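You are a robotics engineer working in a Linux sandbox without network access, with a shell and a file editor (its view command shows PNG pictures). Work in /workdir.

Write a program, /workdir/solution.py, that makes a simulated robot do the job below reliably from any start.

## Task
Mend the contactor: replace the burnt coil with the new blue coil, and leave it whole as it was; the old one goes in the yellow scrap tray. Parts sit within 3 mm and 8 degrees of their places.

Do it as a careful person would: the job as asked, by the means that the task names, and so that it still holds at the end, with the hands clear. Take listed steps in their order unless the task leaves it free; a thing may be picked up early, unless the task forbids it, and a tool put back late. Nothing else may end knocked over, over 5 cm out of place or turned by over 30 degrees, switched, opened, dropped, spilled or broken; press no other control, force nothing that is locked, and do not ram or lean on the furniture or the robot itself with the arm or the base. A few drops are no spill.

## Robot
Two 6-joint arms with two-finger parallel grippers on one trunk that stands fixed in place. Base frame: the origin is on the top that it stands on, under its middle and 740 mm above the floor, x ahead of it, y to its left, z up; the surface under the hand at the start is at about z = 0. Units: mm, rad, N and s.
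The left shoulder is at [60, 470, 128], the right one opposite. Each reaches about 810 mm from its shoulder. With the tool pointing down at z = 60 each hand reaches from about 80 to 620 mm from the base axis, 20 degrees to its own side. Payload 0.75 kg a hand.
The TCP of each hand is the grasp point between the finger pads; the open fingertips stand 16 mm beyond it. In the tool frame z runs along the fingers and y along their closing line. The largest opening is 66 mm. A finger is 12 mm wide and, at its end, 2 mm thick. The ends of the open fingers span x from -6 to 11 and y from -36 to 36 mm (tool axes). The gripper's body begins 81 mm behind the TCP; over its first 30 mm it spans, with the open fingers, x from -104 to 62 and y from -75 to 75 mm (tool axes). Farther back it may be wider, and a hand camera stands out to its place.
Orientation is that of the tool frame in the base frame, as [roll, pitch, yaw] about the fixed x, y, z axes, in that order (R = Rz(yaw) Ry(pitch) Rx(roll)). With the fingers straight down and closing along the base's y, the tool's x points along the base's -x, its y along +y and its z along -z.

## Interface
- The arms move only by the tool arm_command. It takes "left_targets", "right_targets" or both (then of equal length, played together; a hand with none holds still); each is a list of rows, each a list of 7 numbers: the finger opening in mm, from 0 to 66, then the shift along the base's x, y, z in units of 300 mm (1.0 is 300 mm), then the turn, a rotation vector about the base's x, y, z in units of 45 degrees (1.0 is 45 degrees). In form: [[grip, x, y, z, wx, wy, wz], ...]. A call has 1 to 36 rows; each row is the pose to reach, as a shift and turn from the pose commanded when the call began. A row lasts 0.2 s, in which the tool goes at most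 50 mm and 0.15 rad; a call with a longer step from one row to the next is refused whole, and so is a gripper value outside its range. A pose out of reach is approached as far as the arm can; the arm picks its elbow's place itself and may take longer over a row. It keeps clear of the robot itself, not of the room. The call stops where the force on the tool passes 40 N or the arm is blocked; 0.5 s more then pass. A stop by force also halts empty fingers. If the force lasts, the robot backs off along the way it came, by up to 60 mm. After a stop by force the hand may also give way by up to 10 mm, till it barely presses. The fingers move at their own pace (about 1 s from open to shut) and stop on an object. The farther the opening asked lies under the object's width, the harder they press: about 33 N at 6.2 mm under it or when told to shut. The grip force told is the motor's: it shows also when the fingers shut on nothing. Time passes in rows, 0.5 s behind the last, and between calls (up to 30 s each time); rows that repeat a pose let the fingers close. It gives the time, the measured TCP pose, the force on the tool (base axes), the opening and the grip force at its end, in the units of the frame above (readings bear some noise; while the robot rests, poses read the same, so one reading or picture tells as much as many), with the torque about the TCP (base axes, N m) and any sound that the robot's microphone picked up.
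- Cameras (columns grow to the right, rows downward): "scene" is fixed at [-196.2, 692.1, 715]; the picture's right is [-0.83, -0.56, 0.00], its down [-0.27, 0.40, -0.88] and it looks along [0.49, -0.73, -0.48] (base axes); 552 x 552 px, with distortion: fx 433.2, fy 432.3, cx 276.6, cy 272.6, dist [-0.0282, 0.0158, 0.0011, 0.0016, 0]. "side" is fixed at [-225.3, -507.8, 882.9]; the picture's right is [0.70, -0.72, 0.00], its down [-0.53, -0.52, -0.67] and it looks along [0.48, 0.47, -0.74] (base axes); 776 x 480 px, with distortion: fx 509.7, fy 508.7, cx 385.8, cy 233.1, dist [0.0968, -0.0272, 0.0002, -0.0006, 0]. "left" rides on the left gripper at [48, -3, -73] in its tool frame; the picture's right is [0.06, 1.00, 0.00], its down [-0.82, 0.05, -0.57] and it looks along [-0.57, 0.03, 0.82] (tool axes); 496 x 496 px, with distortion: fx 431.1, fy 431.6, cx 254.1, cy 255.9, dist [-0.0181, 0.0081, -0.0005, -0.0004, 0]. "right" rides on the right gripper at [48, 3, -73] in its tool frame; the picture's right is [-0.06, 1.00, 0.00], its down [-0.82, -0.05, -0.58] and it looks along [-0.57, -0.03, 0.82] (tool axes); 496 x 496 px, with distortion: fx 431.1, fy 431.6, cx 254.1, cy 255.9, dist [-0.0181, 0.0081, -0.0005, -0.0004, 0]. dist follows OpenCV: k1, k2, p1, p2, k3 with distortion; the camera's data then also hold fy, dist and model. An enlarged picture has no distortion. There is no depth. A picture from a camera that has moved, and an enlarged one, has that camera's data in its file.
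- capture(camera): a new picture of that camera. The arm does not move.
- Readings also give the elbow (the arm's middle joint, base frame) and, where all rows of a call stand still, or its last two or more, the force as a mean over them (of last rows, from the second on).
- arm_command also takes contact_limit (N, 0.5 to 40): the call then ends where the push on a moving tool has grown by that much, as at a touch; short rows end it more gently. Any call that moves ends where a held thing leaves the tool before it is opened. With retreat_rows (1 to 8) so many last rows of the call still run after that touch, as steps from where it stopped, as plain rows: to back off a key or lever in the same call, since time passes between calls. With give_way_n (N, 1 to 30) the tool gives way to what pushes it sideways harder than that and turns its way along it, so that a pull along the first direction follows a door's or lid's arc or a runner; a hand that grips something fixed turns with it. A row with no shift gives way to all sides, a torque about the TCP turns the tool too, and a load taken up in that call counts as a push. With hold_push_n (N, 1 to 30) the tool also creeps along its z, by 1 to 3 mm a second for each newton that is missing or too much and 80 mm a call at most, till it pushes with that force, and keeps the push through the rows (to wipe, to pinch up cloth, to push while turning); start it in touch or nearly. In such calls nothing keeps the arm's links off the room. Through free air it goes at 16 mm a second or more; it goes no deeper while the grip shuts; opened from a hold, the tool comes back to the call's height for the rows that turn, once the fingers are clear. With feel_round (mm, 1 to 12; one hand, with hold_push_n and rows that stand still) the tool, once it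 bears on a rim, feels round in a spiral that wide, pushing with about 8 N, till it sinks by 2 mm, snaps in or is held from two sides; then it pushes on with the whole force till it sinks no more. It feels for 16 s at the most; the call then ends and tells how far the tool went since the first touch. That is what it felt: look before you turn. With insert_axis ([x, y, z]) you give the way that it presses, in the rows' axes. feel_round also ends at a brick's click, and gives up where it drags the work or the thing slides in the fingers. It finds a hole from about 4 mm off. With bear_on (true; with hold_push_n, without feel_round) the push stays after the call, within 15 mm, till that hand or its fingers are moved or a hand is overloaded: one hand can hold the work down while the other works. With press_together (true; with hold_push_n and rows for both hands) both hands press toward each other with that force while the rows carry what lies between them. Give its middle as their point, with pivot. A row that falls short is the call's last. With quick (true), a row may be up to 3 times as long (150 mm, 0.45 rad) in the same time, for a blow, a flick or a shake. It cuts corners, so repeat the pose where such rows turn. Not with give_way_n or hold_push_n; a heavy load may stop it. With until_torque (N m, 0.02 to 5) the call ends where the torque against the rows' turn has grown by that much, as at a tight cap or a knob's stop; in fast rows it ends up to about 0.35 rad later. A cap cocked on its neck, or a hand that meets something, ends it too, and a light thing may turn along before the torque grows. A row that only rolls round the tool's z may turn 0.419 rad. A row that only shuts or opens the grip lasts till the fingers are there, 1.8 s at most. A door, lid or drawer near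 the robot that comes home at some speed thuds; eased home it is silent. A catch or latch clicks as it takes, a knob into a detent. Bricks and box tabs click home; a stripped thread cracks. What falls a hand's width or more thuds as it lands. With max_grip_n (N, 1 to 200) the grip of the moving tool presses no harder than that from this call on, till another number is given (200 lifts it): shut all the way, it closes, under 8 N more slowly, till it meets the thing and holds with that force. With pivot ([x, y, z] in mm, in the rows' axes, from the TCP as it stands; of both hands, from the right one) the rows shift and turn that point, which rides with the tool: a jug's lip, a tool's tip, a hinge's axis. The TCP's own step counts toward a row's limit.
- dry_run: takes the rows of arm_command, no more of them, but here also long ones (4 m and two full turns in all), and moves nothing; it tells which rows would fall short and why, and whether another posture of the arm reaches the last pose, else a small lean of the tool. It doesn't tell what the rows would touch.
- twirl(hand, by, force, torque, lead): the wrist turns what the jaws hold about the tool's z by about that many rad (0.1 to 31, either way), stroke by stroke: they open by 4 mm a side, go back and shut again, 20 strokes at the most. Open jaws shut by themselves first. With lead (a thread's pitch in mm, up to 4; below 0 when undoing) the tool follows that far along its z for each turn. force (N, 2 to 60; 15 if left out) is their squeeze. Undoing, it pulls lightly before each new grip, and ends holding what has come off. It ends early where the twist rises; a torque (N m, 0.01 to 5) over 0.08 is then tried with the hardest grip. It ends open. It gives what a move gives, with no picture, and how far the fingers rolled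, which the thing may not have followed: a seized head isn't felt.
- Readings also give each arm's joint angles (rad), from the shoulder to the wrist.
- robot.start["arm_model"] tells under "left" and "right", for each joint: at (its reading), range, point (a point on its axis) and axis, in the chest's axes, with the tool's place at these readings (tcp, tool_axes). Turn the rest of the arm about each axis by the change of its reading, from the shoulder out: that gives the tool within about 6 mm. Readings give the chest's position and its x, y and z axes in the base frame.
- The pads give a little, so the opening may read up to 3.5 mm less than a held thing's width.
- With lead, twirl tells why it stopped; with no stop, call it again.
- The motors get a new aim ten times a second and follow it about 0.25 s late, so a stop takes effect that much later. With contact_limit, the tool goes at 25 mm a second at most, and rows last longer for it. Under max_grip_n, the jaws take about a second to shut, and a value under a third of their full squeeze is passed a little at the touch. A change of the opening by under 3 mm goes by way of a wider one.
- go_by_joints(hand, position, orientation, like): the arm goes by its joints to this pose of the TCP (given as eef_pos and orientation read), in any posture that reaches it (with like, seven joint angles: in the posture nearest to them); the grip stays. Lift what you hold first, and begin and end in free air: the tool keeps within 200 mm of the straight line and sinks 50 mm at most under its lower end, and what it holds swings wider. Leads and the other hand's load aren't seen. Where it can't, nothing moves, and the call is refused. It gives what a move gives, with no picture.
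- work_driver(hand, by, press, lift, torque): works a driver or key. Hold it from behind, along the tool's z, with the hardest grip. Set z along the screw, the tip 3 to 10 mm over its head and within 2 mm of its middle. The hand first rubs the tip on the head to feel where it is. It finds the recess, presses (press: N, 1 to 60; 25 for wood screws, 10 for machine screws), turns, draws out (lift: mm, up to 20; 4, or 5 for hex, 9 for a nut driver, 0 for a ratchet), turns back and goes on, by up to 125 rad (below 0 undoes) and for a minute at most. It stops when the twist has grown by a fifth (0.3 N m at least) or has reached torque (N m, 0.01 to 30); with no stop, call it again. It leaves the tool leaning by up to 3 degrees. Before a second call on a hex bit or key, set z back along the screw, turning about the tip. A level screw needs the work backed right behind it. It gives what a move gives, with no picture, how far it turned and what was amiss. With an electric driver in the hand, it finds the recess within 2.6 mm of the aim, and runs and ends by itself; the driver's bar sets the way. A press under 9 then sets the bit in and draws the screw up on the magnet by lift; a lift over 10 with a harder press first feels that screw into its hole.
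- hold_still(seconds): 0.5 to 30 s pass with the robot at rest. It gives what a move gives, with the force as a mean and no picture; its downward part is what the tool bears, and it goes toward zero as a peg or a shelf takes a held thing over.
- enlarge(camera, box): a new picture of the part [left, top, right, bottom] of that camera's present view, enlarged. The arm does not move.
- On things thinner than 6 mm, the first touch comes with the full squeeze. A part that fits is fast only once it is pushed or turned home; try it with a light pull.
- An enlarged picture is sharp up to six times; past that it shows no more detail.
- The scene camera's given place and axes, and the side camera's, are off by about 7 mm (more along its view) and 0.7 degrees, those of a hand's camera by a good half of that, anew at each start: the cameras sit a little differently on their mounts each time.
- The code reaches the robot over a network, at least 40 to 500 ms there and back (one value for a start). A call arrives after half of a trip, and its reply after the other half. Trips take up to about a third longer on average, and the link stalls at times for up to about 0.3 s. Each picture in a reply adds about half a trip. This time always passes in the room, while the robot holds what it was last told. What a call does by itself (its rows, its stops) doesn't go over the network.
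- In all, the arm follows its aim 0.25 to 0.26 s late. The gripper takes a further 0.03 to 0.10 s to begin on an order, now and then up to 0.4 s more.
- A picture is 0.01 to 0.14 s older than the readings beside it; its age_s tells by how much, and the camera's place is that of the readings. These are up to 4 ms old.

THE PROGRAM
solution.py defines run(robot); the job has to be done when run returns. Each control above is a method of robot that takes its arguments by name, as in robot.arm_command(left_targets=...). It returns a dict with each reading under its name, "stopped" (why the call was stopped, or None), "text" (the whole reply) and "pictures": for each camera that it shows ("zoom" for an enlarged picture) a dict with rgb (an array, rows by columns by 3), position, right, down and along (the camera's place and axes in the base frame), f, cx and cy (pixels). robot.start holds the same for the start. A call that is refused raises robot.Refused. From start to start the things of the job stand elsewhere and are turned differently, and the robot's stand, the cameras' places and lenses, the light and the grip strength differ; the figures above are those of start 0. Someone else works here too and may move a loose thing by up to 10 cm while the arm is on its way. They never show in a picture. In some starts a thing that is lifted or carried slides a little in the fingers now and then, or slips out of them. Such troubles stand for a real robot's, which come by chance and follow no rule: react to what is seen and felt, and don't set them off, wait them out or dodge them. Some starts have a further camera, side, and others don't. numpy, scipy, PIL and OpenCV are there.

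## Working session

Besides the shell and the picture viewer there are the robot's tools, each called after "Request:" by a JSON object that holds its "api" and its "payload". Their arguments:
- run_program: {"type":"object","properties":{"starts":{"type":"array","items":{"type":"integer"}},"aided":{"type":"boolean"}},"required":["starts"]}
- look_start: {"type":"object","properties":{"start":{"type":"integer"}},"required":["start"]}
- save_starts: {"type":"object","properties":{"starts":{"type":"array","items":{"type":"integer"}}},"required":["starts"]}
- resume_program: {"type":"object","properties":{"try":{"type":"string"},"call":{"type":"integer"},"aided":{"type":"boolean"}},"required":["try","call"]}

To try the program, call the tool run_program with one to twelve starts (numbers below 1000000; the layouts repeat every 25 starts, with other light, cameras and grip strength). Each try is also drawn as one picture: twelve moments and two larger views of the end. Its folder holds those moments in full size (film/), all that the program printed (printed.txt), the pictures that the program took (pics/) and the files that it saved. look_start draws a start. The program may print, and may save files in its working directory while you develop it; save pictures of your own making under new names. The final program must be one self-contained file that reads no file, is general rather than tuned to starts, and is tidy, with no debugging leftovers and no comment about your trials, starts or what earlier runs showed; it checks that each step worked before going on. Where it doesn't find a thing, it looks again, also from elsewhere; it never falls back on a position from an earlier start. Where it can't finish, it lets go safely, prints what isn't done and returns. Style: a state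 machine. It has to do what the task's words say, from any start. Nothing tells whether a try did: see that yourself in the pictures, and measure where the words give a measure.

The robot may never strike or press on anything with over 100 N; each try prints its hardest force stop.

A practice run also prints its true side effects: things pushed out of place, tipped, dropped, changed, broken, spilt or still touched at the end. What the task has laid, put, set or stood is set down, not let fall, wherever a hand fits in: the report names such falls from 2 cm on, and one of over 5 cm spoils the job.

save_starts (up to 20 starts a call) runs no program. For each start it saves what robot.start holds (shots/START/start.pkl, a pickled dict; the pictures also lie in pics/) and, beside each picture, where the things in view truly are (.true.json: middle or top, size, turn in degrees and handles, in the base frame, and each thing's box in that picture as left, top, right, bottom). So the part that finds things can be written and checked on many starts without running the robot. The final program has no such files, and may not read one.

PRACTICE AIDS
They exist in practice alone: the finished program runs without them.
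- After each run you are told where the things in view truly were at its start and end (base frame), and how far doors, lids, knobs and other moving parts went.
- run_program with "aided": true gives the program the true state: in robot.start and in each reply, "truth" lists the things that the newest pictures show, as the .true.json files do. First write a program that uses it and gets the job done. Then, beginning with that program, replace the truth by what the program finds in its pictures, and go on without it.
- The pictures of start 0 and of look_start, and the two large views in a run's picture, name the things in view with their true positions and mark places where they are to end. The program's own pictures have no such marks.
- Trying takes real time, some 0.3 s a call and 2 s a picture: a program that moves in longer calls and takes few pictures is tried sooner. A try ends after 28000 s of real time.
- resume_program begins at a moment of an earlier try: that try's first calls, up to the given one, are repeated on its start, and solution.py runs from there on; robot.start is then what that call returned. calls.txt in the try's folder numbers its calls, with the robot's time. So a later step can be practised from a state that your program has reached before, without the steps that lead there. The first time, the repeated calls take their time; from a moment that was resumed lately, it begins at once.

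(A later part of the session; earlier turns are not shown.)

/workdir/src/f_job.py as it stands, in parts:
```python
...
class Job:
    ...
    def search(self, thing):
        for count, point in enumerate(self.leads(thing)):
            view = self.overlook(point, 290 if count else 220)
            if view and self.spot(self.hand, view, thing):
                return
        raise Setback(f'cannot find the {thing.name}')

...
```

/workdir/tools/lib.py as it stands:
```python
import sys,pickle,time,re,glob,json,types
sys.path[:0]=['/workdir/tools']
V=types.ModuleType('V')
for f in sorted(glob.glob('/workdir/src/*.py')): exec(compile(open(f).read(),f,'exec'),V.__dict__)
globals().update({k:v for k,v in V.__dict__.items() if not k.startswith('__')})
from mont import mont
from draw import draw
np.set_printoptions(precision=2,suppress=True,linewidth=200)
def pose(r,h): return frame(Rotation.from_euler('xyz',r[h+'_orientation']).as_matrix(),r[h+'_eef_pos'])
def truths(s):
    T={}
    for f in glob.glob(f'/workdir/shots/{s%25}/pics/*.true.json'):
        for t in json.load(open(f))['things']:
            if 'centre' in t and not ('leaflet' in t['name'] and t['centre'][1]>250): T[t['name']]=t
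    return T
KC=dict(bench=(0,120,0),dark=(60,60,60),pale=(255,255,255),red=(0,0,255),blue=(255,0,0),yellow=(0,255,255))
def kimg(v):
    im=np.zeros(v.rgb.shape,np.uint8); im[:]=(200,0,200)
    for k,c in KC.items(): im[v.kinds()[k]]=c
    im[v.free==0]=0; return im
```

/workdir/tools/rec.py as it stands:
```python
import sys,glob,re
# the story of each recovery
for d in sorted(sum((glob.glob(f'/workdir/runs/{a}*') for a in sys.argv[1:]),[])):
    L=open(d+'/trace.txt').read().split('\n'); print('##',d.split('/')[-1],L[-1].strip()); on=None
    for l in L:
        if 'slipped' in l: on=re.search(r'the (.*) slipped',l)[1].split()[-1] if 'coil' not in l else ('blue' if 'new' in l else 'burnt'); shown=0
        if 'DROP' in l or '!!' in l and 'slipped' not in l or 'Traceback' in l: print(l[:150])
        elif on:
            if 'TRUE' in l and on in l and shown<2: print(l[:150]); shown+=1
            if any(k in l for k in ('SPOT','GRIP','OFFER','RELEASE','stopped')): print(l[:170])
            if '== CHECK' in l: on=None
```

```bash
cd /workdir; python tools/rec.py 032_start98 | cut -c1-260 | head -70; grep -n -A14 "== OFFER" runs/032_start98/trace.txt | cut -c1-220 | head -70
```

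```text
## 032_start98 600.1 cpu 215 pictures 51
  58.1 DROP nasty new coil (97.8 -37.9 108.9 y84.3 t54.8)
  78.8       TRUE new blue coil [86.0, -147.0, 25.0] 148.0 90
  78.8   SPOT v13 new coil no 5s
  85.5   SPOT v14 new coil no 4s
  92.0   SPOT v16 new coil (79.5 -150.1 26.4 y109.6 t91.3) 17s
  92.0   GRIP right across [0. 1. 0.] along [-1.  0.  0.] at [15.4  0.   9.7] gape [66. 11.] spare 41
 115.9   SPOT v17 new coil (80.5 -148.0 25.1 y105.4 t90.2) 13s
 139.9       TRUE new blue coil [86.0, -148.0, 47.0] -95.0 90
 139.9 == OFFER new coil
 174.0 == RELEASE new coil
 229.9 DROP nasty arc cover (176.0 -5.8 148.8 y-92.3 t38.9)
 242.8       TRUE grey arc cover [78.0, -10.0, 25.0] -62.0 166
 242.8   SPOT v31 arc cover no 20s
 264.7   SPOT v32 arc cover (72.6 -11.4 24.4 y-62.6 t166.8) 21s
 264.7   GRIP right across [0. 1. 0.] along [-0.4  0.   0.9] at [14.6  0.   4.1] gape [66.   6.3] spare -0
 296.5   SPOT v33 arc cover (73.4 -11.7 25.3 y-62.5 t165.9) 26s
 344.2 !! Setback('the fingers did not get the arc cover')
 351.8   SPOT v39 new coil (118.2 -84.0 13.0 y-90.8 t0.0) 1s
 351.8   SPOT v39 scrap tray no 0s
 354.6   SPOT v40 arc cover (72.7 -11.4 24.9 y-62.4 t166.3) 17s
 354.6   GRIP left across [ 0. -1.  0.] along [-0.4  0.   0.9] at [31.7  0.   9.7] gape [66.   6.3] spare 2
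 390.5   SPOT v41 arc cover (73.0 -10.1 26.1 y-62.5 t165.0) 21s
 425.0       TRUE grey arc cover [85.0, -8.0, 37.0] -63.0 160
 425.0 == OFFER arc cover
 443.5 !! Refused('it found no way there; nothing moved')
 449.1 == OFFER arc cover
 465.9 !! Refused('it found no way there; nothing moved')
 472.4 == OFFER arc cover
 490.5 !! Refused('it found no way there; nothing moved')
 496.9 == OFFER arc cover
 513.6 !! Refused('it found no way there; nothing moved')
 519.0 == OFFER arc cover
 535.8 !! Refused('it found no way there; nothing moved')
 541.3 == OFFER arc cover
 558.2 !! Refused('it found no way there; nothing moved')
125: 139.9 == OFFER new coil
126- 142.7  r #60 cmd n3 g0 (78.6 -151.3 86.0 y37.5 t1.6) o43.4 F [-0.1  0.8 -4.4]   
127- 147.4  r #61 cmd n20 g0 (216.1 -244.8 219.7 y-103.1 t4.4) o43.4 F [ 0.1 -0.4 -3.8]   
128- 148.9  r #62 cmd n4 g0 (240.7 -257.9 242.7 y-122.9 t0.3) o43.4 F [-0.2  0.4 -3.5]   
129- 153.2  r #63 swing (228.4 83.2 220.3 y112.8 t86.3) [1.1 0.3 0.  1.9 2.3 0.7 0.6] 
130- 154.3  r #64 cmd n2 g0 (237.4 82.7 221.7 y162.2 t87.0) o43.4 F [ 0.3 -2.5 -1.1]   
131- 154.3       TRUE new blue coil [240.0, 100.0, 223.0] 90.0 10
132- 154.3    v21 new 0.84/148 (238.6 97.3 211.5 y-90.2 t10.1) d 0.2 0.0 m0
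133- 157.4  l #66 cmd n9 g66 (239.0 259.6 238.0 y123.0 t1.2) o66.2 F [-1.7  2.7 -1.8]   
134- 161.9  l #67 cmd n19 g66 (253.1 172.1 309.7 y0.8 t8.8) o66.2 F [-1.3  3.6 -2.8]   
135- 163.4  l #68 cmd n4 g66 (248.7 101.9 310.8 y0.5 t10.5) o66.2 F [-1.4  4.1 -4.3]   
136- 163.4       TRUE new blue coil [242.0, 99.0, 222.0] 90.0 10
137- 163.4    v22 new 0.85/156 (241.1 98.1 208.1 y-89.3 t9.5) d 4.3 1.5 m0
138- 163.4 == GRASP new coil
139- 165.5  l #70 cmd n2 g66 (225.0 106.0 307.0 y1.5 t9.7) o66.2 F [ 3.1 -4.5  3.2]   
--
323: 425.0 == OFFER arc cover
324- 428.8  l #171 cmd n4 g0 (94.2 -33.7 79.0 y117.2 t13.0) o53.6 F [ 0.5  3.5 -9.3]   
325- 433.1  l #172 cmd n18 g0 (237.2 252.7 268.8 y123.5 t1.9) o53.4 F [ 1.7 -1.5  0.8]   
326- 434.4  l #173 cmd n3 g0 (238.3 260.1 243.5 y122.5 t0.6) o53.4 F [ 2.4 -2.8  1.1]   
327- 438.1  l #174 swing (224.6 89.0 196.6 y153.2 t92.6) [0.8 0.  0.  2.5 2.3 1.2 0.5] 
328- 439.1  l #175 cmd n2 g0 (240.1 92.6 195.5 y34.0 t92.9) o53.4 F [ 3.6 -2.1 -3.9]   
329- 439.1       TRUE grey arc cover [244.0, 59.0, 213.0] 92.0 158
330- 439.1    v45 cover 0.36/83 (242.6 82.0 231.5 y99.7 t116.6) d 4.6 1.8 m4
331- 439.1    v45 cover 0.33/78 (242.2 80.6 242.4 y108.9 t105.7) d 14.2 12.7 m10
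332- 439.1    v45 housing 0.79/96 (247.5 -70.7 -0.4 y-90.0 t0.2) d 2.9 0.4 m0
333- 443.5  r #177 cmd n10 g66 (241.9 -263.9 242.4 y-122.9 t2.0) o66.2 F [-2.1 -2.1 -2.4]   
334- 443.5  r #178 swing (241.9 -263.9 242.4 y-122.9 t2.0) [ 0.8 -0.3  0.   1.8  0.   1.6 -0.1] 
335- 443.5 !! Refused('it found no way there; nothing moved')
336- 443.5 == RECOVER arc cover
337- 444.7  r #179 cmd n2 g66 (242.0 -263.6 242.6 y-122.9 t2.0) o66.2 F [-0.3 -2.1 -2.6]   
--
340: 449.1 == OFFER arc cover
341- 451.8  l #182 cmd n4 g0 (240.4 162.3 195.2 y30.3 t92.9) o53.4 F [ 2.6 -2.3 -3.1]   
342- 455.3  l #183 swing (240.9 263.6 230.2 y117.4 t4.0) [ 0.9 -0.3  0.   1.8 -0.   1.6 -0.1] 
343- 456.6  l #184 cmd n3 g0 (241.9 257.1 242.7 y122.3 t1.1) o53.4 F [ 0.1 -1.6 -1.1]   
344- 460.2  l #185 swing (223.9 88.4 196.8 y153.5 t92.3) [0.8 0.  0.  2.5 2.3 1.2 0.5] 
345- 461.3  l #186 cmd n2 g0 (237.6 93.3 193.4 y32.3 t92.7) o53.4 F [ 2.3 -1.9 -2.9]   
346- 461.3       TRUE grey arc cover [242.0, 59.0, 210.0] 92.0 161
347- 461.3    v46 cover 0.38/83 (239.9 82.3 229.8 y99.4 t116.0) d 5.1 2.6 m5
348- 461.3    v46 cover 0.41/75 (240.1 80.5 242.7 y106.9 t106.4) d 16.6 12.1 m11
349- 461.3    v46 housing 0.78/81 (245.8 -71.2 -0.0 y-90.1 t0.1) d 0.7 0.1 m0
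350- 465.9  r #188 cmd n10 g66 (242.5 -263.3 236.2 y-123.4 t1.3) o66.2 F [-1.3 -1.9 -1.7]   
351- 465.9  r #189 swing (242.5 -263.3 236.2 y-123.4 t1.3) [ 0.9 -0.3  0.   1.8  0.   1.6 -0.1] 
352- 465.9 !! Refused('it found no way there; nothing moved')
353- 465.9 == RECOVER arc cover
354- 467.1  r #190 cmd n2 g66 (242.6 -263.1 236.3 y-123.4 t1.3) o66.2 F [-1.1 -1.8 -1.4]   
--
358: 472.4 == OFFER arc cover
359- 475.0  l #194 cmd n4 g0 (240.5 163.9 191.9 y31.3 t92.7) o53.4 F [ 3.6 -1.2 -3. ]   
360- 478.6  l #195 swing (240.9 263.0 230.6 y117.1 t3.8) [ 0.9 -0.3  0.   1.8 -0.   1.6 -0.1] 
361- 479.9  l #196 cmd n3 g0 (242.5 257.3 241.3 y122.4 t0.8) o53.4 F [ 0.8 -1.5 -1.7]   
362- 483.7  l #197 swing (224.2 87.9 196.5 y152.7 t92.6) [0.8 0.  0.  2.5 2.3 1.2 0.5] 
363- 485.0  l #198 cmd n2 g0 (237.3 94.7 192.0 y28.2 t92.4) o53.4 F [ 1.8 -2.5 -3.4]   
364- 485.0       TRUE grey arc cover [242.0, 60.0, 207.0] 92.0 163
365- 485.0    v47 cover 0.41/84 (240.1 82.5 228.2 y99.5 t116.8) d 6.0 2.0 m5
366- 485.0    v47 cover 0.35/77 (240.0 80.3 240.9 y108.9 t105.0) d 16.9 13.7 m12
367- 485.0    v47 housing 0.75/72 (245.4 -71.6 0.2 y-90.2 t0.0) d 0.3 0.1 m0
368- 489.6  r #200 cmd n10 g66 (243.5 -265.9 237.6 y-123.2 t0.9) o66.2 F [-1.8 -3.  -2.2]   
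369- 490.5  r #201 cmd n1 g66 (242.4 -257.4 237.8 y-122.2 t0.4) o66.2 F [-1.7 -1.7 -3.1]   
370- 490.5  r #202 swing (242.4 -257.4 237.8 y-122.2 t0.4) [ 0.9 -0.3  0.   1.8  0.   1.6 -0.1] 
371- 490.5 !! Refused('it found no way there; nothing moved')
372- 490.5 == RECOVER arc cover
--
377: 496.9 == OFFER arc cover
378- 499.5  l #207 cmd n4 g0 (239.8 164.6 193.0 y25.8 t92.4) o53.4 F [ 2.7 -2.5 -3.4]   
379- 503.1  l #208 swing (240.9 263.4 229.8 y117.3 t3.9) [ 0.9 -0.3  0.   1.8 -0.   1.6 -0.1] 
380- 504.4  l #209 cmd n3 g0 (241.4 256.6 243.1 y122.2 t0.8) o53.4 F [ 0.5  0.4 -2.6]   
381- 508.0  l #210 swing (223.2 88.4 196.5 y154.8 t92.3) [0.8 0.  0.  2.5 2.3 1.2 0.5] 
382- 509.1  l #211 cmd n2 g0 (237.7 94.0 195.7 y35.9 t92.9) o53.4 F [ 2.  -0.4 -1.9]   
```

Request:
{"api": "run_program", "payload": {"starts": [95,100,101,102,103,104], "aided": true}}

```text
start 95: the program ran to its end; ended at 284 s after 231 calls; force stops 0; side effects: none; picture: runs/033_start95/film.png
truly, at the start (base frame, mm): new blue coil middle [113.0, -78.0, 13.0], turned 61.0 degrees; white coil retainer middle [250.0, -120.0, 51.0], turned -90.0 degrees; grey arc cover middle [250.0, -120.0, 90.0], turned -90.0 degrees; burnt coil middle [250.0, -120.0, 33.0], turned -90.0 degrees; scrap tray top [298.0, -316.0, 4.0], turned -67.0 degrees; insulating tape middle [495.0, -450.0, 10.0], turned 90.0 degrees; leaflet middle [554.0, 460.0, 133.0], turned -90.0 degrees; yellow scrap tray middle [298.0, -316.0, 15.0], turned -67.0 degrees; clear fuse cover middle [320.0, 280.0, 18.0], turned -90.0 degrees; green fuse middle [220.0, 267.0, 15.0], turned -90.0 degrees; clear fuse cover middle [320.0, 220.0, 18.0], turned -90.0 degrees; marker pen middle [595.0, -520.0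, 9.0], turned 115.0 degrees; red fuse middle [220.0, 221.0, 15.0], turned -90.0 degrees; green fuse middle [220.0, 175.0, 15.0], turned -90.0 degrees; clear fuse cover middle [320.0, 160.0, 18.0], turned -90.0 degrees
truly, at the end (base frame, mm): new blue coil middle [251.0, -119.0, 33.0], turned 90.0 degrees; white coil retainer middle [251.0, -119.0, 51.0], turned -90.0 degrees; grey arc cover middle [250.0, -120.0, 90.0], turned -90.0 degrees; burnt coil middle [298.0, -317.0, 17.0], turned -126.0 degrees; scrap tray top [298.0, -316.0, 4.0], turned -67.0 degrees; yellow scrap tray middle [298.0, -316.0, 15.0], turned -67.0 degrees; clear fuse cover middle [320.0, 280.0, 18.0], turned -90.0 degrees; green fuse middle [220.0, 267.0, 15.0], turned -90.0 degrees; clear fuse cover middle [320.0, 220.0, 18.0], turned -90.0 degrees; leaflet middle [554.0, 460.0, 133.0], turned -90.0 degrees; red fuse middle [220.0, 221.0, 15.0], turned -90.0 degrees; insulating tape middle [495.0, -450.0, 10.0], turned 90.0 degrees; clear fuse cover middle [320.0, 160.0, 18.0], turned -90.0 degrees; green fuse middle [220.0, 175.0, 15.0], turned -90.0 degrees; marker pen middle [595.0, -520.0, 9.0], turned 115.0 degrees; leaflet middle [527.0, -37.0, 133.0], turned -84.0 degrees
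The contactor is mended and the burnt coil lies in the scrap tray.

start 100: the program ran to its end; ended at 301 s after 224 calls; force stops 0; side effects: none; picture: runs/033_start100/film.png
truly, at the start (base frame, mm): new blue coil middle [359.0, -128.0, 13.0], turned 43.0 degrees; white coil retainer middle [250.0, -70.0, 51.0], turned -90.0 degrees; red armature middle [250.0, -70.0, 72.0], turned -90.0 degrees; grey arc cover middle [250.0, -70.0, 90.0], turned -90.0 degrees; burnt coil middle [250.0, -70.0, 33.0], turned -90.0 degrees; scrap tray top [130.0, -291.0, 4.0], turned -55.0 degrees; clear fuse cover middle [320.0, 330.0, 18.0], turned -90.0 degrees; leaflet middle [554.0, 510.0, 133.0], turned -90.0 degrees; green fuse middle [220.0, 317.0, 15.0], turned -90.0 degrees; clear fuse cover middle [320.0, 270.0, 18.0], turned -90.0 degrees; insulating tape middle [495.0, -400.0, 10.0], turned 90.0 degrees; red fuse middle [220.0, 271.0, 15.0], turned -90.0 degrees; yellow scrap tray middle [130.0, -291.0, 15.0], turned -55.0 degrees; clear fuse cover middle [320.0, 210.0, 18.0], turned -90.0 degrees; green fuse middle [220.0, 225.0, 15.0], turned -90.0 degrees; marker pen middle [595.0, -470.0, 9.0], turned 115.0 degrees
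truly, at the end (base frame, mm): new blue coil middle [250.0, -70.0, 33.0], turned 90.0 degrees; white coil retainer middle [250.0, -70.0, 51.0], turned -90.0 degrees; red armature middle [250.0, -69.0, 72.0], turned -90.0 degrees; grey arc cover middle [250.0, -70.0, 90.0], turned -90.0 degrees; burnt coil middle [128.0, -293.0, 17.0], turned -84.0 degrees; scrap tray top [130.0, -291.0, 4.0], turned -55.0 degrees; clear fuse cover middle [320.0, 330.0, 18.0], turned -90.0 degrees; green fuse middle [220.0, 317.0, 15.0], turned -90.0 degrees; clear fuse cover middle [320.0, 270.0, 18.0], turned -90.0 degrees; red fuse middle [220.0, 271.0, 15.0], turned -90.0 degrees; clear fuse cover middle [320.0, 210.0, 18.0], turned -90.0 degrees; green fuse middle [220.0, 225.0, 15.0], turned -90.0 degrees; insulating tape middle [495.0, -400.0, 10.0], turned 90.0 degrees; leaflet middle [554.0, 510.0, 133.0], turned -90.0 degrees; yellow scrap tray middle [130.0, -291.0, 15.0], turned -55.0 degrees; marker pen middle [595.0, -470.0, 9.0], turned 115.0 degrees
The contactor is mended and the burnt coil lies in the scrap tray.

start 101: the program ran to its end; ended at 326 s after 245 calls; force stops 0; side effects: none; picture: runs/033_start101/film.png
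truly, at the start (base frame, mm): new blue coil middle [109.0, 4.0, 13.0], turned -176.0 degrees; white coil retainer middle [250.0, -70.0, 51.0], turned -90.0 degrees; red armature middle [250.0, -70.0, 72.0], turned -90.0 degrees; grey arc cover middle [250.0, -70.0, 90.0], turned -90.0 degrees; burnt coil middle [250.0, -70.0, 33.0], turned -90.0 degrees; scrap tray top [200.0, -255.0, 4.0], turned -92.0 degrees; leaflet middle [554.0, 510.0, 133.0], turned -90.0 degrees; yellow scrap tray middle [200.0, -255.0, 15.0], turned -92.0 degrees; clear fuse cover middle [320.0, 330.0, 18.0], turned -90.0 degrees; clear fuse cover middle [320.0, 270.0, 18.0], turned -90.0 degrees; green fuse middle [220.0, 317.0, 15.0], turned -90.0 degrees; leaflet middle [516.0, -31.0, 133.0], turned -82.0 degrees; red fuse middle [220.0, 271.0, 15.0], turned -90.0 degrees; clear fuse cover middle [320.0, 210.0, 18.0], turned -90.0 degrees; insulating tape middle [495.0, -400.0, 10.0], turned 90.0 degrees; green fuse middle [220.0, 225.0, 15.0], turned -90.0 degrees
truly, at the end (base frame, mm): new blue coil middle [250.0, -69.0, 33.0], turned -90.0 degrees; white coil retainer middle [251.0, -69.0, 51.0], turned -90.0 degrees; red armature middle [251.0, -69.0, 72.0], turned -90.0 degrees; grey arc cover middle [250.0, -70.0, 90.0], turned -90.0 degrees; burnt coil middle [201.0, -256.0, 17.0], turned -92.0 degrees; scrap tray top [200.0, -255.0, 4.0], turned -92.0 degrees; clear fuse cover middle [320.0, 330.0, 18.0], turned -90.0 degrees; green fuse middle [220.0, 317.0, 15.0], turned -90.0 degrees; clear fuse cover middle [320.0, 270.0, 18.0], turned -90.0 degrees; red fuse middle [220.0, 271.0, 15.0], turned -90.0 degrees; yellow scrap tray middle [200.0, -255.0, 15.0], turned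 -92.0 degrees; clear fuse cover middle [320.0, 210.0, 18.0], turned -90.0 degrees; insulating tape middle [495.0, -400.0, 10.0], turned 90.0 degrees; green fuse middle [220.0, 225.0, 15.0], turned -90.0 degrees; leaflet middle [554.0, 510.0, 133.0], turned -90.0 degrees; marker pen middle [595.0, -470.0, 9.0], turned 115.0 degrees
The contactor is mended and the burnt coil lies in the scrap tray.

start 102: the program ran to its end; ended at 379 s after 294 calls; force stops 0; side effects: none; picture: runs/033_start102/film.png
truly, at the start (base frame, mm): new blue coil middle [236.0, 95.0, 13.0], turned -149.0 degrees; white coil retainer middle [250.0, -70.0, 51.0], turned -90.0 degrees; grey arc cover middle [250.0, -70.0, 90.0], turned -90.0 degrees; burnt coil middle [250.0, -70.0, 33.0], turned -90.0 degrees; scrap tray top [202.0, -289.0, 4.0], turned -69.0 degrees; clear fuse cover middle [320.0, 330.0, 18.0], turned -90.0 degrees; yellow scrap tray middle [202.0, -289.0, 15.0], turned -69.0 degrees; leaflet middle [554.0, 510.0, 133.0], turned -90.0 degrees; leaflet middle [476.0, -80.0, 133.0], turned -94.0 degrees; green fuse middle [220.0, 317.0, 15.0], turned -90.0 degrees; clear fuse cover middle [320.0, 270.0, 18.0], turned -90.0 degrees; red fuse middle [220.0, 271.0, 15.0], turned -90.0 degrees; insulating tape middle [495.0, -400.0, 10.0], turned 90.0 degrees; clear fuse cover middle [320.0, 210.0, 18.0], turned -90.0 degrees; green fuse middle [220.0, 225.0, 15.0], turned -90.0 degrees
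truly, at the end (base frame, mm): new blue coil middle [250.0, -69.0, 33.0], turned -90.0 degrees; white coil retainer middle [250.0, -69.0, 51.0], turned -90.0 degrees; red armature middle [250.0, -71.0, 72.0], turned -90.0 degrees; grey arc cover middle [250.0, -70.0, 90.0], turned -90.0 degrees; burnt coil middle [204.0, -290.0, 17.0], turned -98.0 degrees; scrap tray top [202.0, -289.0, 4.0], turned -69.0 degrees; clear fuse cover middle [320.0, 330.0, 18.0], turned -90.0 degrees; clear fuse cover middle [320.0, 270.0, 18.0], turned -90.0 degrees; green fuse middle [220.0, 317.0, 15.0], turned -90.0 degrees; red fuse middle [220.0, 271.0, 15.0], turned -90.0 degrees; yellow scrap tray middle [202.0, -289.0, 15.0], turned -69.0 degrees; insulating tape middle [495.0, -400.0, 10.0], turned 90.0 degrees; clear fuse cover middle [320.0, 210.0, 18.0], turned -90.0 degrees; leaflet middle [554.0, 510.0, 133.0], turned -90.0 degrees; green fuse middle [220.0, 225.0, 15.0], turned -90.0 degrees; marker pen middle [595.0, -470.0, 9.0], turned 115.0 degrees
The contactor is mended and the burnt coil lies in the scrap tray.

start 103: the program ran to its end; ended at 287 s after 229 calls; force stops 0; side effects: none; picture: runs/033_start103/film.png
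truly, at the start (base frame, mm): new blue coil middle [120.0, -16.0, 13.0], turned 7.0 degrees; white coil retainer middle [250.0, -70.0, 51.0], turned -90.0 degrees; grey arc cover middle [250.0, -70.0, 90.0], turned -90.0 degrees; burnt coil middle [250.0, -70.0, 33.0], turned -90.0 degrees; scrap tray top [163.0, -217.0, 4.0], turned -113.0 degrees; leaflet middle [515.0, -15.0, 133.0], turned -79.0 degrees; clear fuse cover middle [320.0, 210.0, 18.0], turned -90.0 degrees; green fuse middle [220.0, 225.0, 15.0], turned -90.0 degrees; clear fuse cover middle [320.0, 270.0, 18.0], turned -90.0 degrees; red fuse middle [220.0, 271.0, 15.0], turned -90.0 degrees; yellow scrap tray middle [163.0, -217.0, 15.0], turned -113.0 degrees; green fuse middle [220.0, 317.0, 15.0], turned -90.0 degrees; clear fuse cover middle [320.0, 330.0, 18.0], turned -90.0 degrees; insulating tape middle [495.0, -400.0, 10.0], turned 90.0 degrees
truly, at the end (base frame, mm): new blue coil middle [250.0, -70.0, 33.0], turned 90.0 degrees; white coil retainer middle [250.0, -70.0, 51.0], turned -90.0 degrees; grey arc cover middle [250.0, -70.0, 90.0], turned -90.0 degrees; burnt coil middle [166.0, -220.0, 17.0], turned -84.0 degrees; scrap tray top [163.0, -217.0, 4.0], turned -113.0 degrees; clear fuse cover middle [320.0, 330.0, 18.0], turned -90.0 degrees; green fuse middle [220.0, 317.0, 15.0], turned -90.0 degrees; clear fuse cover middle [320.0, 270.0, 18.0], turned -90.0 degrees; red fuse middle [220.0, 271.0, 15.0], turned -90.0 degrees; clear fuse cover middle [320.0, 210.0, 18.0], turned -90.0 degrees; insulating tape middle [495.0, -400.0, 10.0], turned 90.0 degrees; green fuse middle [220.0, 225.0, 15.0], turned -90.0 degrees; leaflet middle [554.0, 510.0, 133.0], turned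 -90.0 degrees; yellow scrap tray middle [163.0, -217.0, 15.0], turned -113.0 degrees; marker pen middle [595.0, -470.0, 9.0], turned 115.0 degrees
The contactor is mended and the burnt coil lies in the scrap tray.

start 104: the program ran to its end; ended at 400 s after 286 calls; force stops 0; side effects: none; picture: runs/033_start104/film.png
truly, at the start (base frame, mm): new blue coil middle [125.0, 43.0, 13.0], turned -72.0 degrees; white coil retainer middle [250.0, -70.0, 51.0], turned -90.0 degrees; red armature middle [250.0, -70.0, 72.0], turned -90.0 degrees; grey arc cover middle [250.0, -70.0, 90.0], turned -90.0 degrees; burnt coil middle [250.0, -70.0, 33.0], turned -90.0 degrees; scrap tray top [318.0, -303.0, 4.0], turned -84.0 degrees; clear fuse cover middle [320.0, 330.0, 18.0], turned -90.0 degrees; leaflet middle [554.0, 510.0, 133.0], turned -90.0 degrees; yellow scrap tray middle [318.0, -303.0, 15.0], turned -84.0 degrees; green fuse middle [220.0, 317.0, 15.0], turned -90.0 degrees; clear fuse cover middle [320.0, 270.0, 18.0], turned -90.0 degrees; red fuse middle [220.0, 271.0, 15.0], turned -90.0 degrees; clear fuse cover middle [320.0, 210.0, 18.0], turned -90.0 degrees; green fuse middle [220.0, 225.0, 15.0], turned -90.0 degrees; insulating tape middle [495.0, -400.0, 10.0], turned 90.0 degrees; leaflet middle [547.0, -41.0, 133.0], turned -81.0 degrees
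truly, at the end (base frame, mm): new blue coil middle [250.0, -70.0, 33.0], turned -90.0 degrees; white coil retainer middle [250.0, -69.0, 51.0], turned -90.0 degrees; red armature middle [250.0, -69.0, 72.0], turned -90.0 degrees; grey arc cover middle [250.0, -70.0, 90.0], turned -90.0 degrees; burnt coil middle [320.0, -303.0, 17.0], turned -114.0 degrees; scrap tray top [319.0, -303.0, 4.0], turned -84.0 degrees; clear fuse cover middle [320.0, 330.0, 18.0], turned -90.0 degrees; yellow scrap tray middle [319.0, -303.0, 15.0], turned -84.0 degrees; green fuse middle [220.0, 317.0, 15.0], turned -90.0 degrees; clear fuse cover middle [320.0, 270.0, 18.0], turned -90.0 degrees; red fuse middle [220.0, 271.0, 15.0], turned -90.0 degrees; clear fuse cover middle [320.0, 210.0, 18.0], turned -90.0 degrees; insulating tape middle [495.0, -400.0, 10.0], turned 90.0 degrees; green fuse middle [220.0, 225.0, 15.0], turned -90.0 degrees; leaflet middle [554.0, 510.0, 133.0], turned -90.0 degrees; marker pen middle [595.0, -470.0, 9.0], turned 115.0 degrees
PARK: the armature slipped out of the fingers
PARK: the armature slipped out of the fingers
The contactor is mended and the burnt coil lies in the scrap tray.
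```

```bash
cd /workdir; sed -n 296,323p runs/032_start98/trace.txt | cut -c1-200; cd tools; python show.py 3 0.8 032_start98 43:cover 44:cover 45:cover
```

```text
 390.5    v41 cover 0.73/291 (71.8 -15.4 8.4 y117.6 t16.4) d 7.6 23.5 m8
 390.5    v41 cover 0.89/283 (71.9 -7.3 37.1 y-62.5 t165.5) d 6.6 30.0 m11
 390.5    v41 cover 0.64/327 (71.2 -9.0 32.4 y117.6 t162.6) d 6.7 21.7 m6
 390.5    v41 cover 0.90/286 (71.6 -7.3 37.1 y117.5 t165.0) d 8.4 9.2 m3
 390.5    v41 cover 0.86/266 (75.2 -14.8 5.9 y117.5 t15.0) d 18.1 11.0 m14
 390.5    v41 cover 0.83/266 (75.1 -14.5 5.5 y117.5 t13.9) d 32.5 13.6 m42
 390.5    v41 cover 0.85/266 (75.4 -14.7 5.7 y117.5 t14.8) d 0.3 0.3 m0
 390.5    v41 cover 0.85/266 (75.4 -14.7 5.7 y-62.5 t14.8) d 0.2 0.1 m0
 390.5    v41 cover 0.86/266 (75.2 -14.7 5.7 y-62.5 t14.6) d 0.5 1.1 m0
 390.5   SPOT v41 arc cover (73.0 -10.1 26.1 y-62.5 t165.0) 21s
 390.5 == GRASP arc cover
 413.3  l #160 cmd n2 g66 (91.8 -46.0 95.6 y117.5 t11.2) o64.4 F [-1.4  8.  -1.7]   
 414.6  l #161 cmd n3 g66 (92.4 -44.8 75.7 y117.7 t11.1) o64.4 F [ 1.7 -9.9  0.7] cont=20  
 415.5  l #162 cmd n1 g66 (91.9 -44.9 82.9 y117.3 t10.5) o64.4 F [ 0.6 -9.   0.4]   
 415.5    v42 housing 0.77/91 (244.9 -71.7 -0.1 y-90.3 t0.0) d 0.5 0.0 m0
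 415.5    v42 cover 0.93/218 (71.5 -7.5 37.2 y-62.5 t165.2) d 0.5 0.3 m0
 418.9  l #164 cmd n10 g66 (86.0 -35.3 41.5 y117.2 t10.6) o64.4 F [-0.2 -6.5 -0.3] cont=20  
 419.9  l #165 cmd n1 g66 (86.7 -37.2 38.8 y117.4 t10.9) o64.4 F [ 0.3  4.4 -0.3]   
 420.9  l #166 cmd n1 g66 (86.6 -36.9 35.4 y117.6 t10.9) o64.4 F [-0.6 -0.9  1.4]   
 420.9    v43 housing 0.90/9 (245.1 -72.0 0.1 y-90.3 t0.0) d 0.2 0.0 m0
 420.9    v43 cover 0.85/217 (71.5 -6.9 37.3 y-62.5 t165.7) d 0.6 0.7 m0
 423.3  l #168 cmd n2 g0 (86.3 -36.8 35.1 y117.5 t10.9) o53.3 F [0.6 1.6 3.5]   
 423.3 == LIFT arc cover
 425.0  l #169 cmd n5 g0 (93.6 -35.5 50.2 y117.6 t11.8) o53.3 F [ 3.7 -0.8 -3.8]   
 425.0       TRUE grey arc cover [85.0, -8.0, 37.0] -63.0 160
 425.0    v44 cover 0.84/192 (77.8 -4.7 49.1 y-63.2 t160.4) d 3.8 5.6 m5
 425.0    v44 housing 0.61/21 (245.1 -72.0 0.2 y-90.3 t0.0) d 0.2 0.0 m0
 425.0 == OFFER arc cover
```

View /workdir/view/a.png

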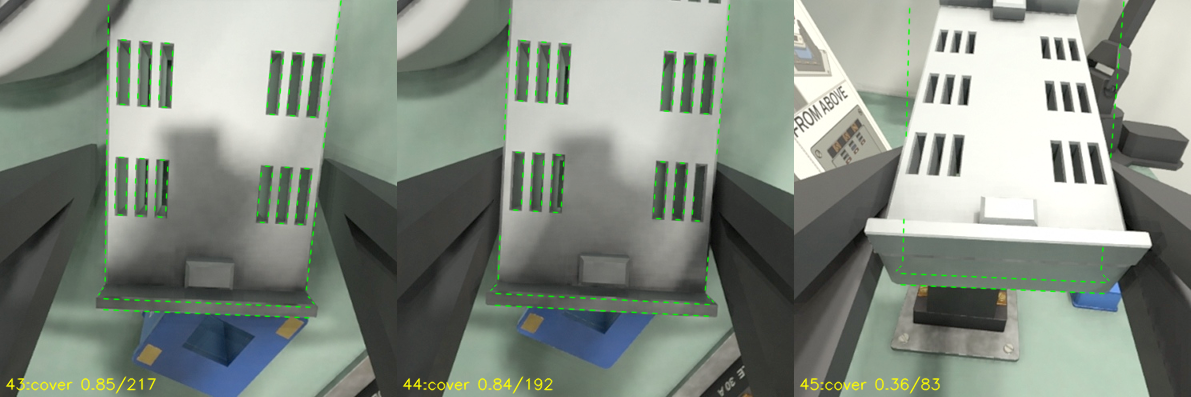

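```bash
cd /workdir; cat tools/sub.py; python - <<'E'
import glob,re
# how often does the hold go unmeasured in natural runs?
import pickle,collections
n=collections.Counter()
for d in sorted(glob.glob('/workdir/runs/03[13]*')):
    L=open(d+'/trace.txt').read().split('\n'); st=None
    for i,l in enumerate(L):
        m=re.search(r'== (\w+) (.*)',l)
        if m: st=m[1]; part=m[2]
        m=re.search(r'v(\d+) (cover|armature|retainer|burnt|new) ([\d.]+)/(\d+)',l)
        if m and st in('LIFT','PARK','SCRAP','FIT','OFFER'):
            n[st,m[2],float(m[3])>0.6 and int(m[4])>=40]+=1
for k in sorted(n): print(k,n[k])
E
```

```text
def sub(path, old, new, cnt=1):
    s=open(path).read(); assert s.count(old)>=1, (path, old[:70]); open(path,'w').write(s.replace(old,new,cnt))
def between(path, start, end, new):
    s=open(path).read(); i=s.index(start); j=s.index(end,i) if end else len(s); open(path,'w').write(s[:i]+new+s[j:])
A,B,C,D,E,F=[f'/workdir/src/{n}.py' for n in 'a_geom b_shapes c_vision d_arm e_room f_job'.split()]
('FIT', 'armature', True) 111
('FIT', 'cover', True) 116
('FIT', 'new', True) 123
('FIT', 'retainer', True) 112
('LIFT', 'armature', True) 38
('LIFT', 'burnt', True) 18
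('LIFT', 'cover', True) 37
('LIFT', 'new', True) 27
('LIFT', 'retainer', True) 36
('OFFER', 'cover', True) 2
('PARK', 'armature', True) 18
('PARK', 'cover', True) 18
('PARK', 'new', True) 9
('PARK', 'retainer', True) 18
('SCRAP', 'burnt', True) 36
```

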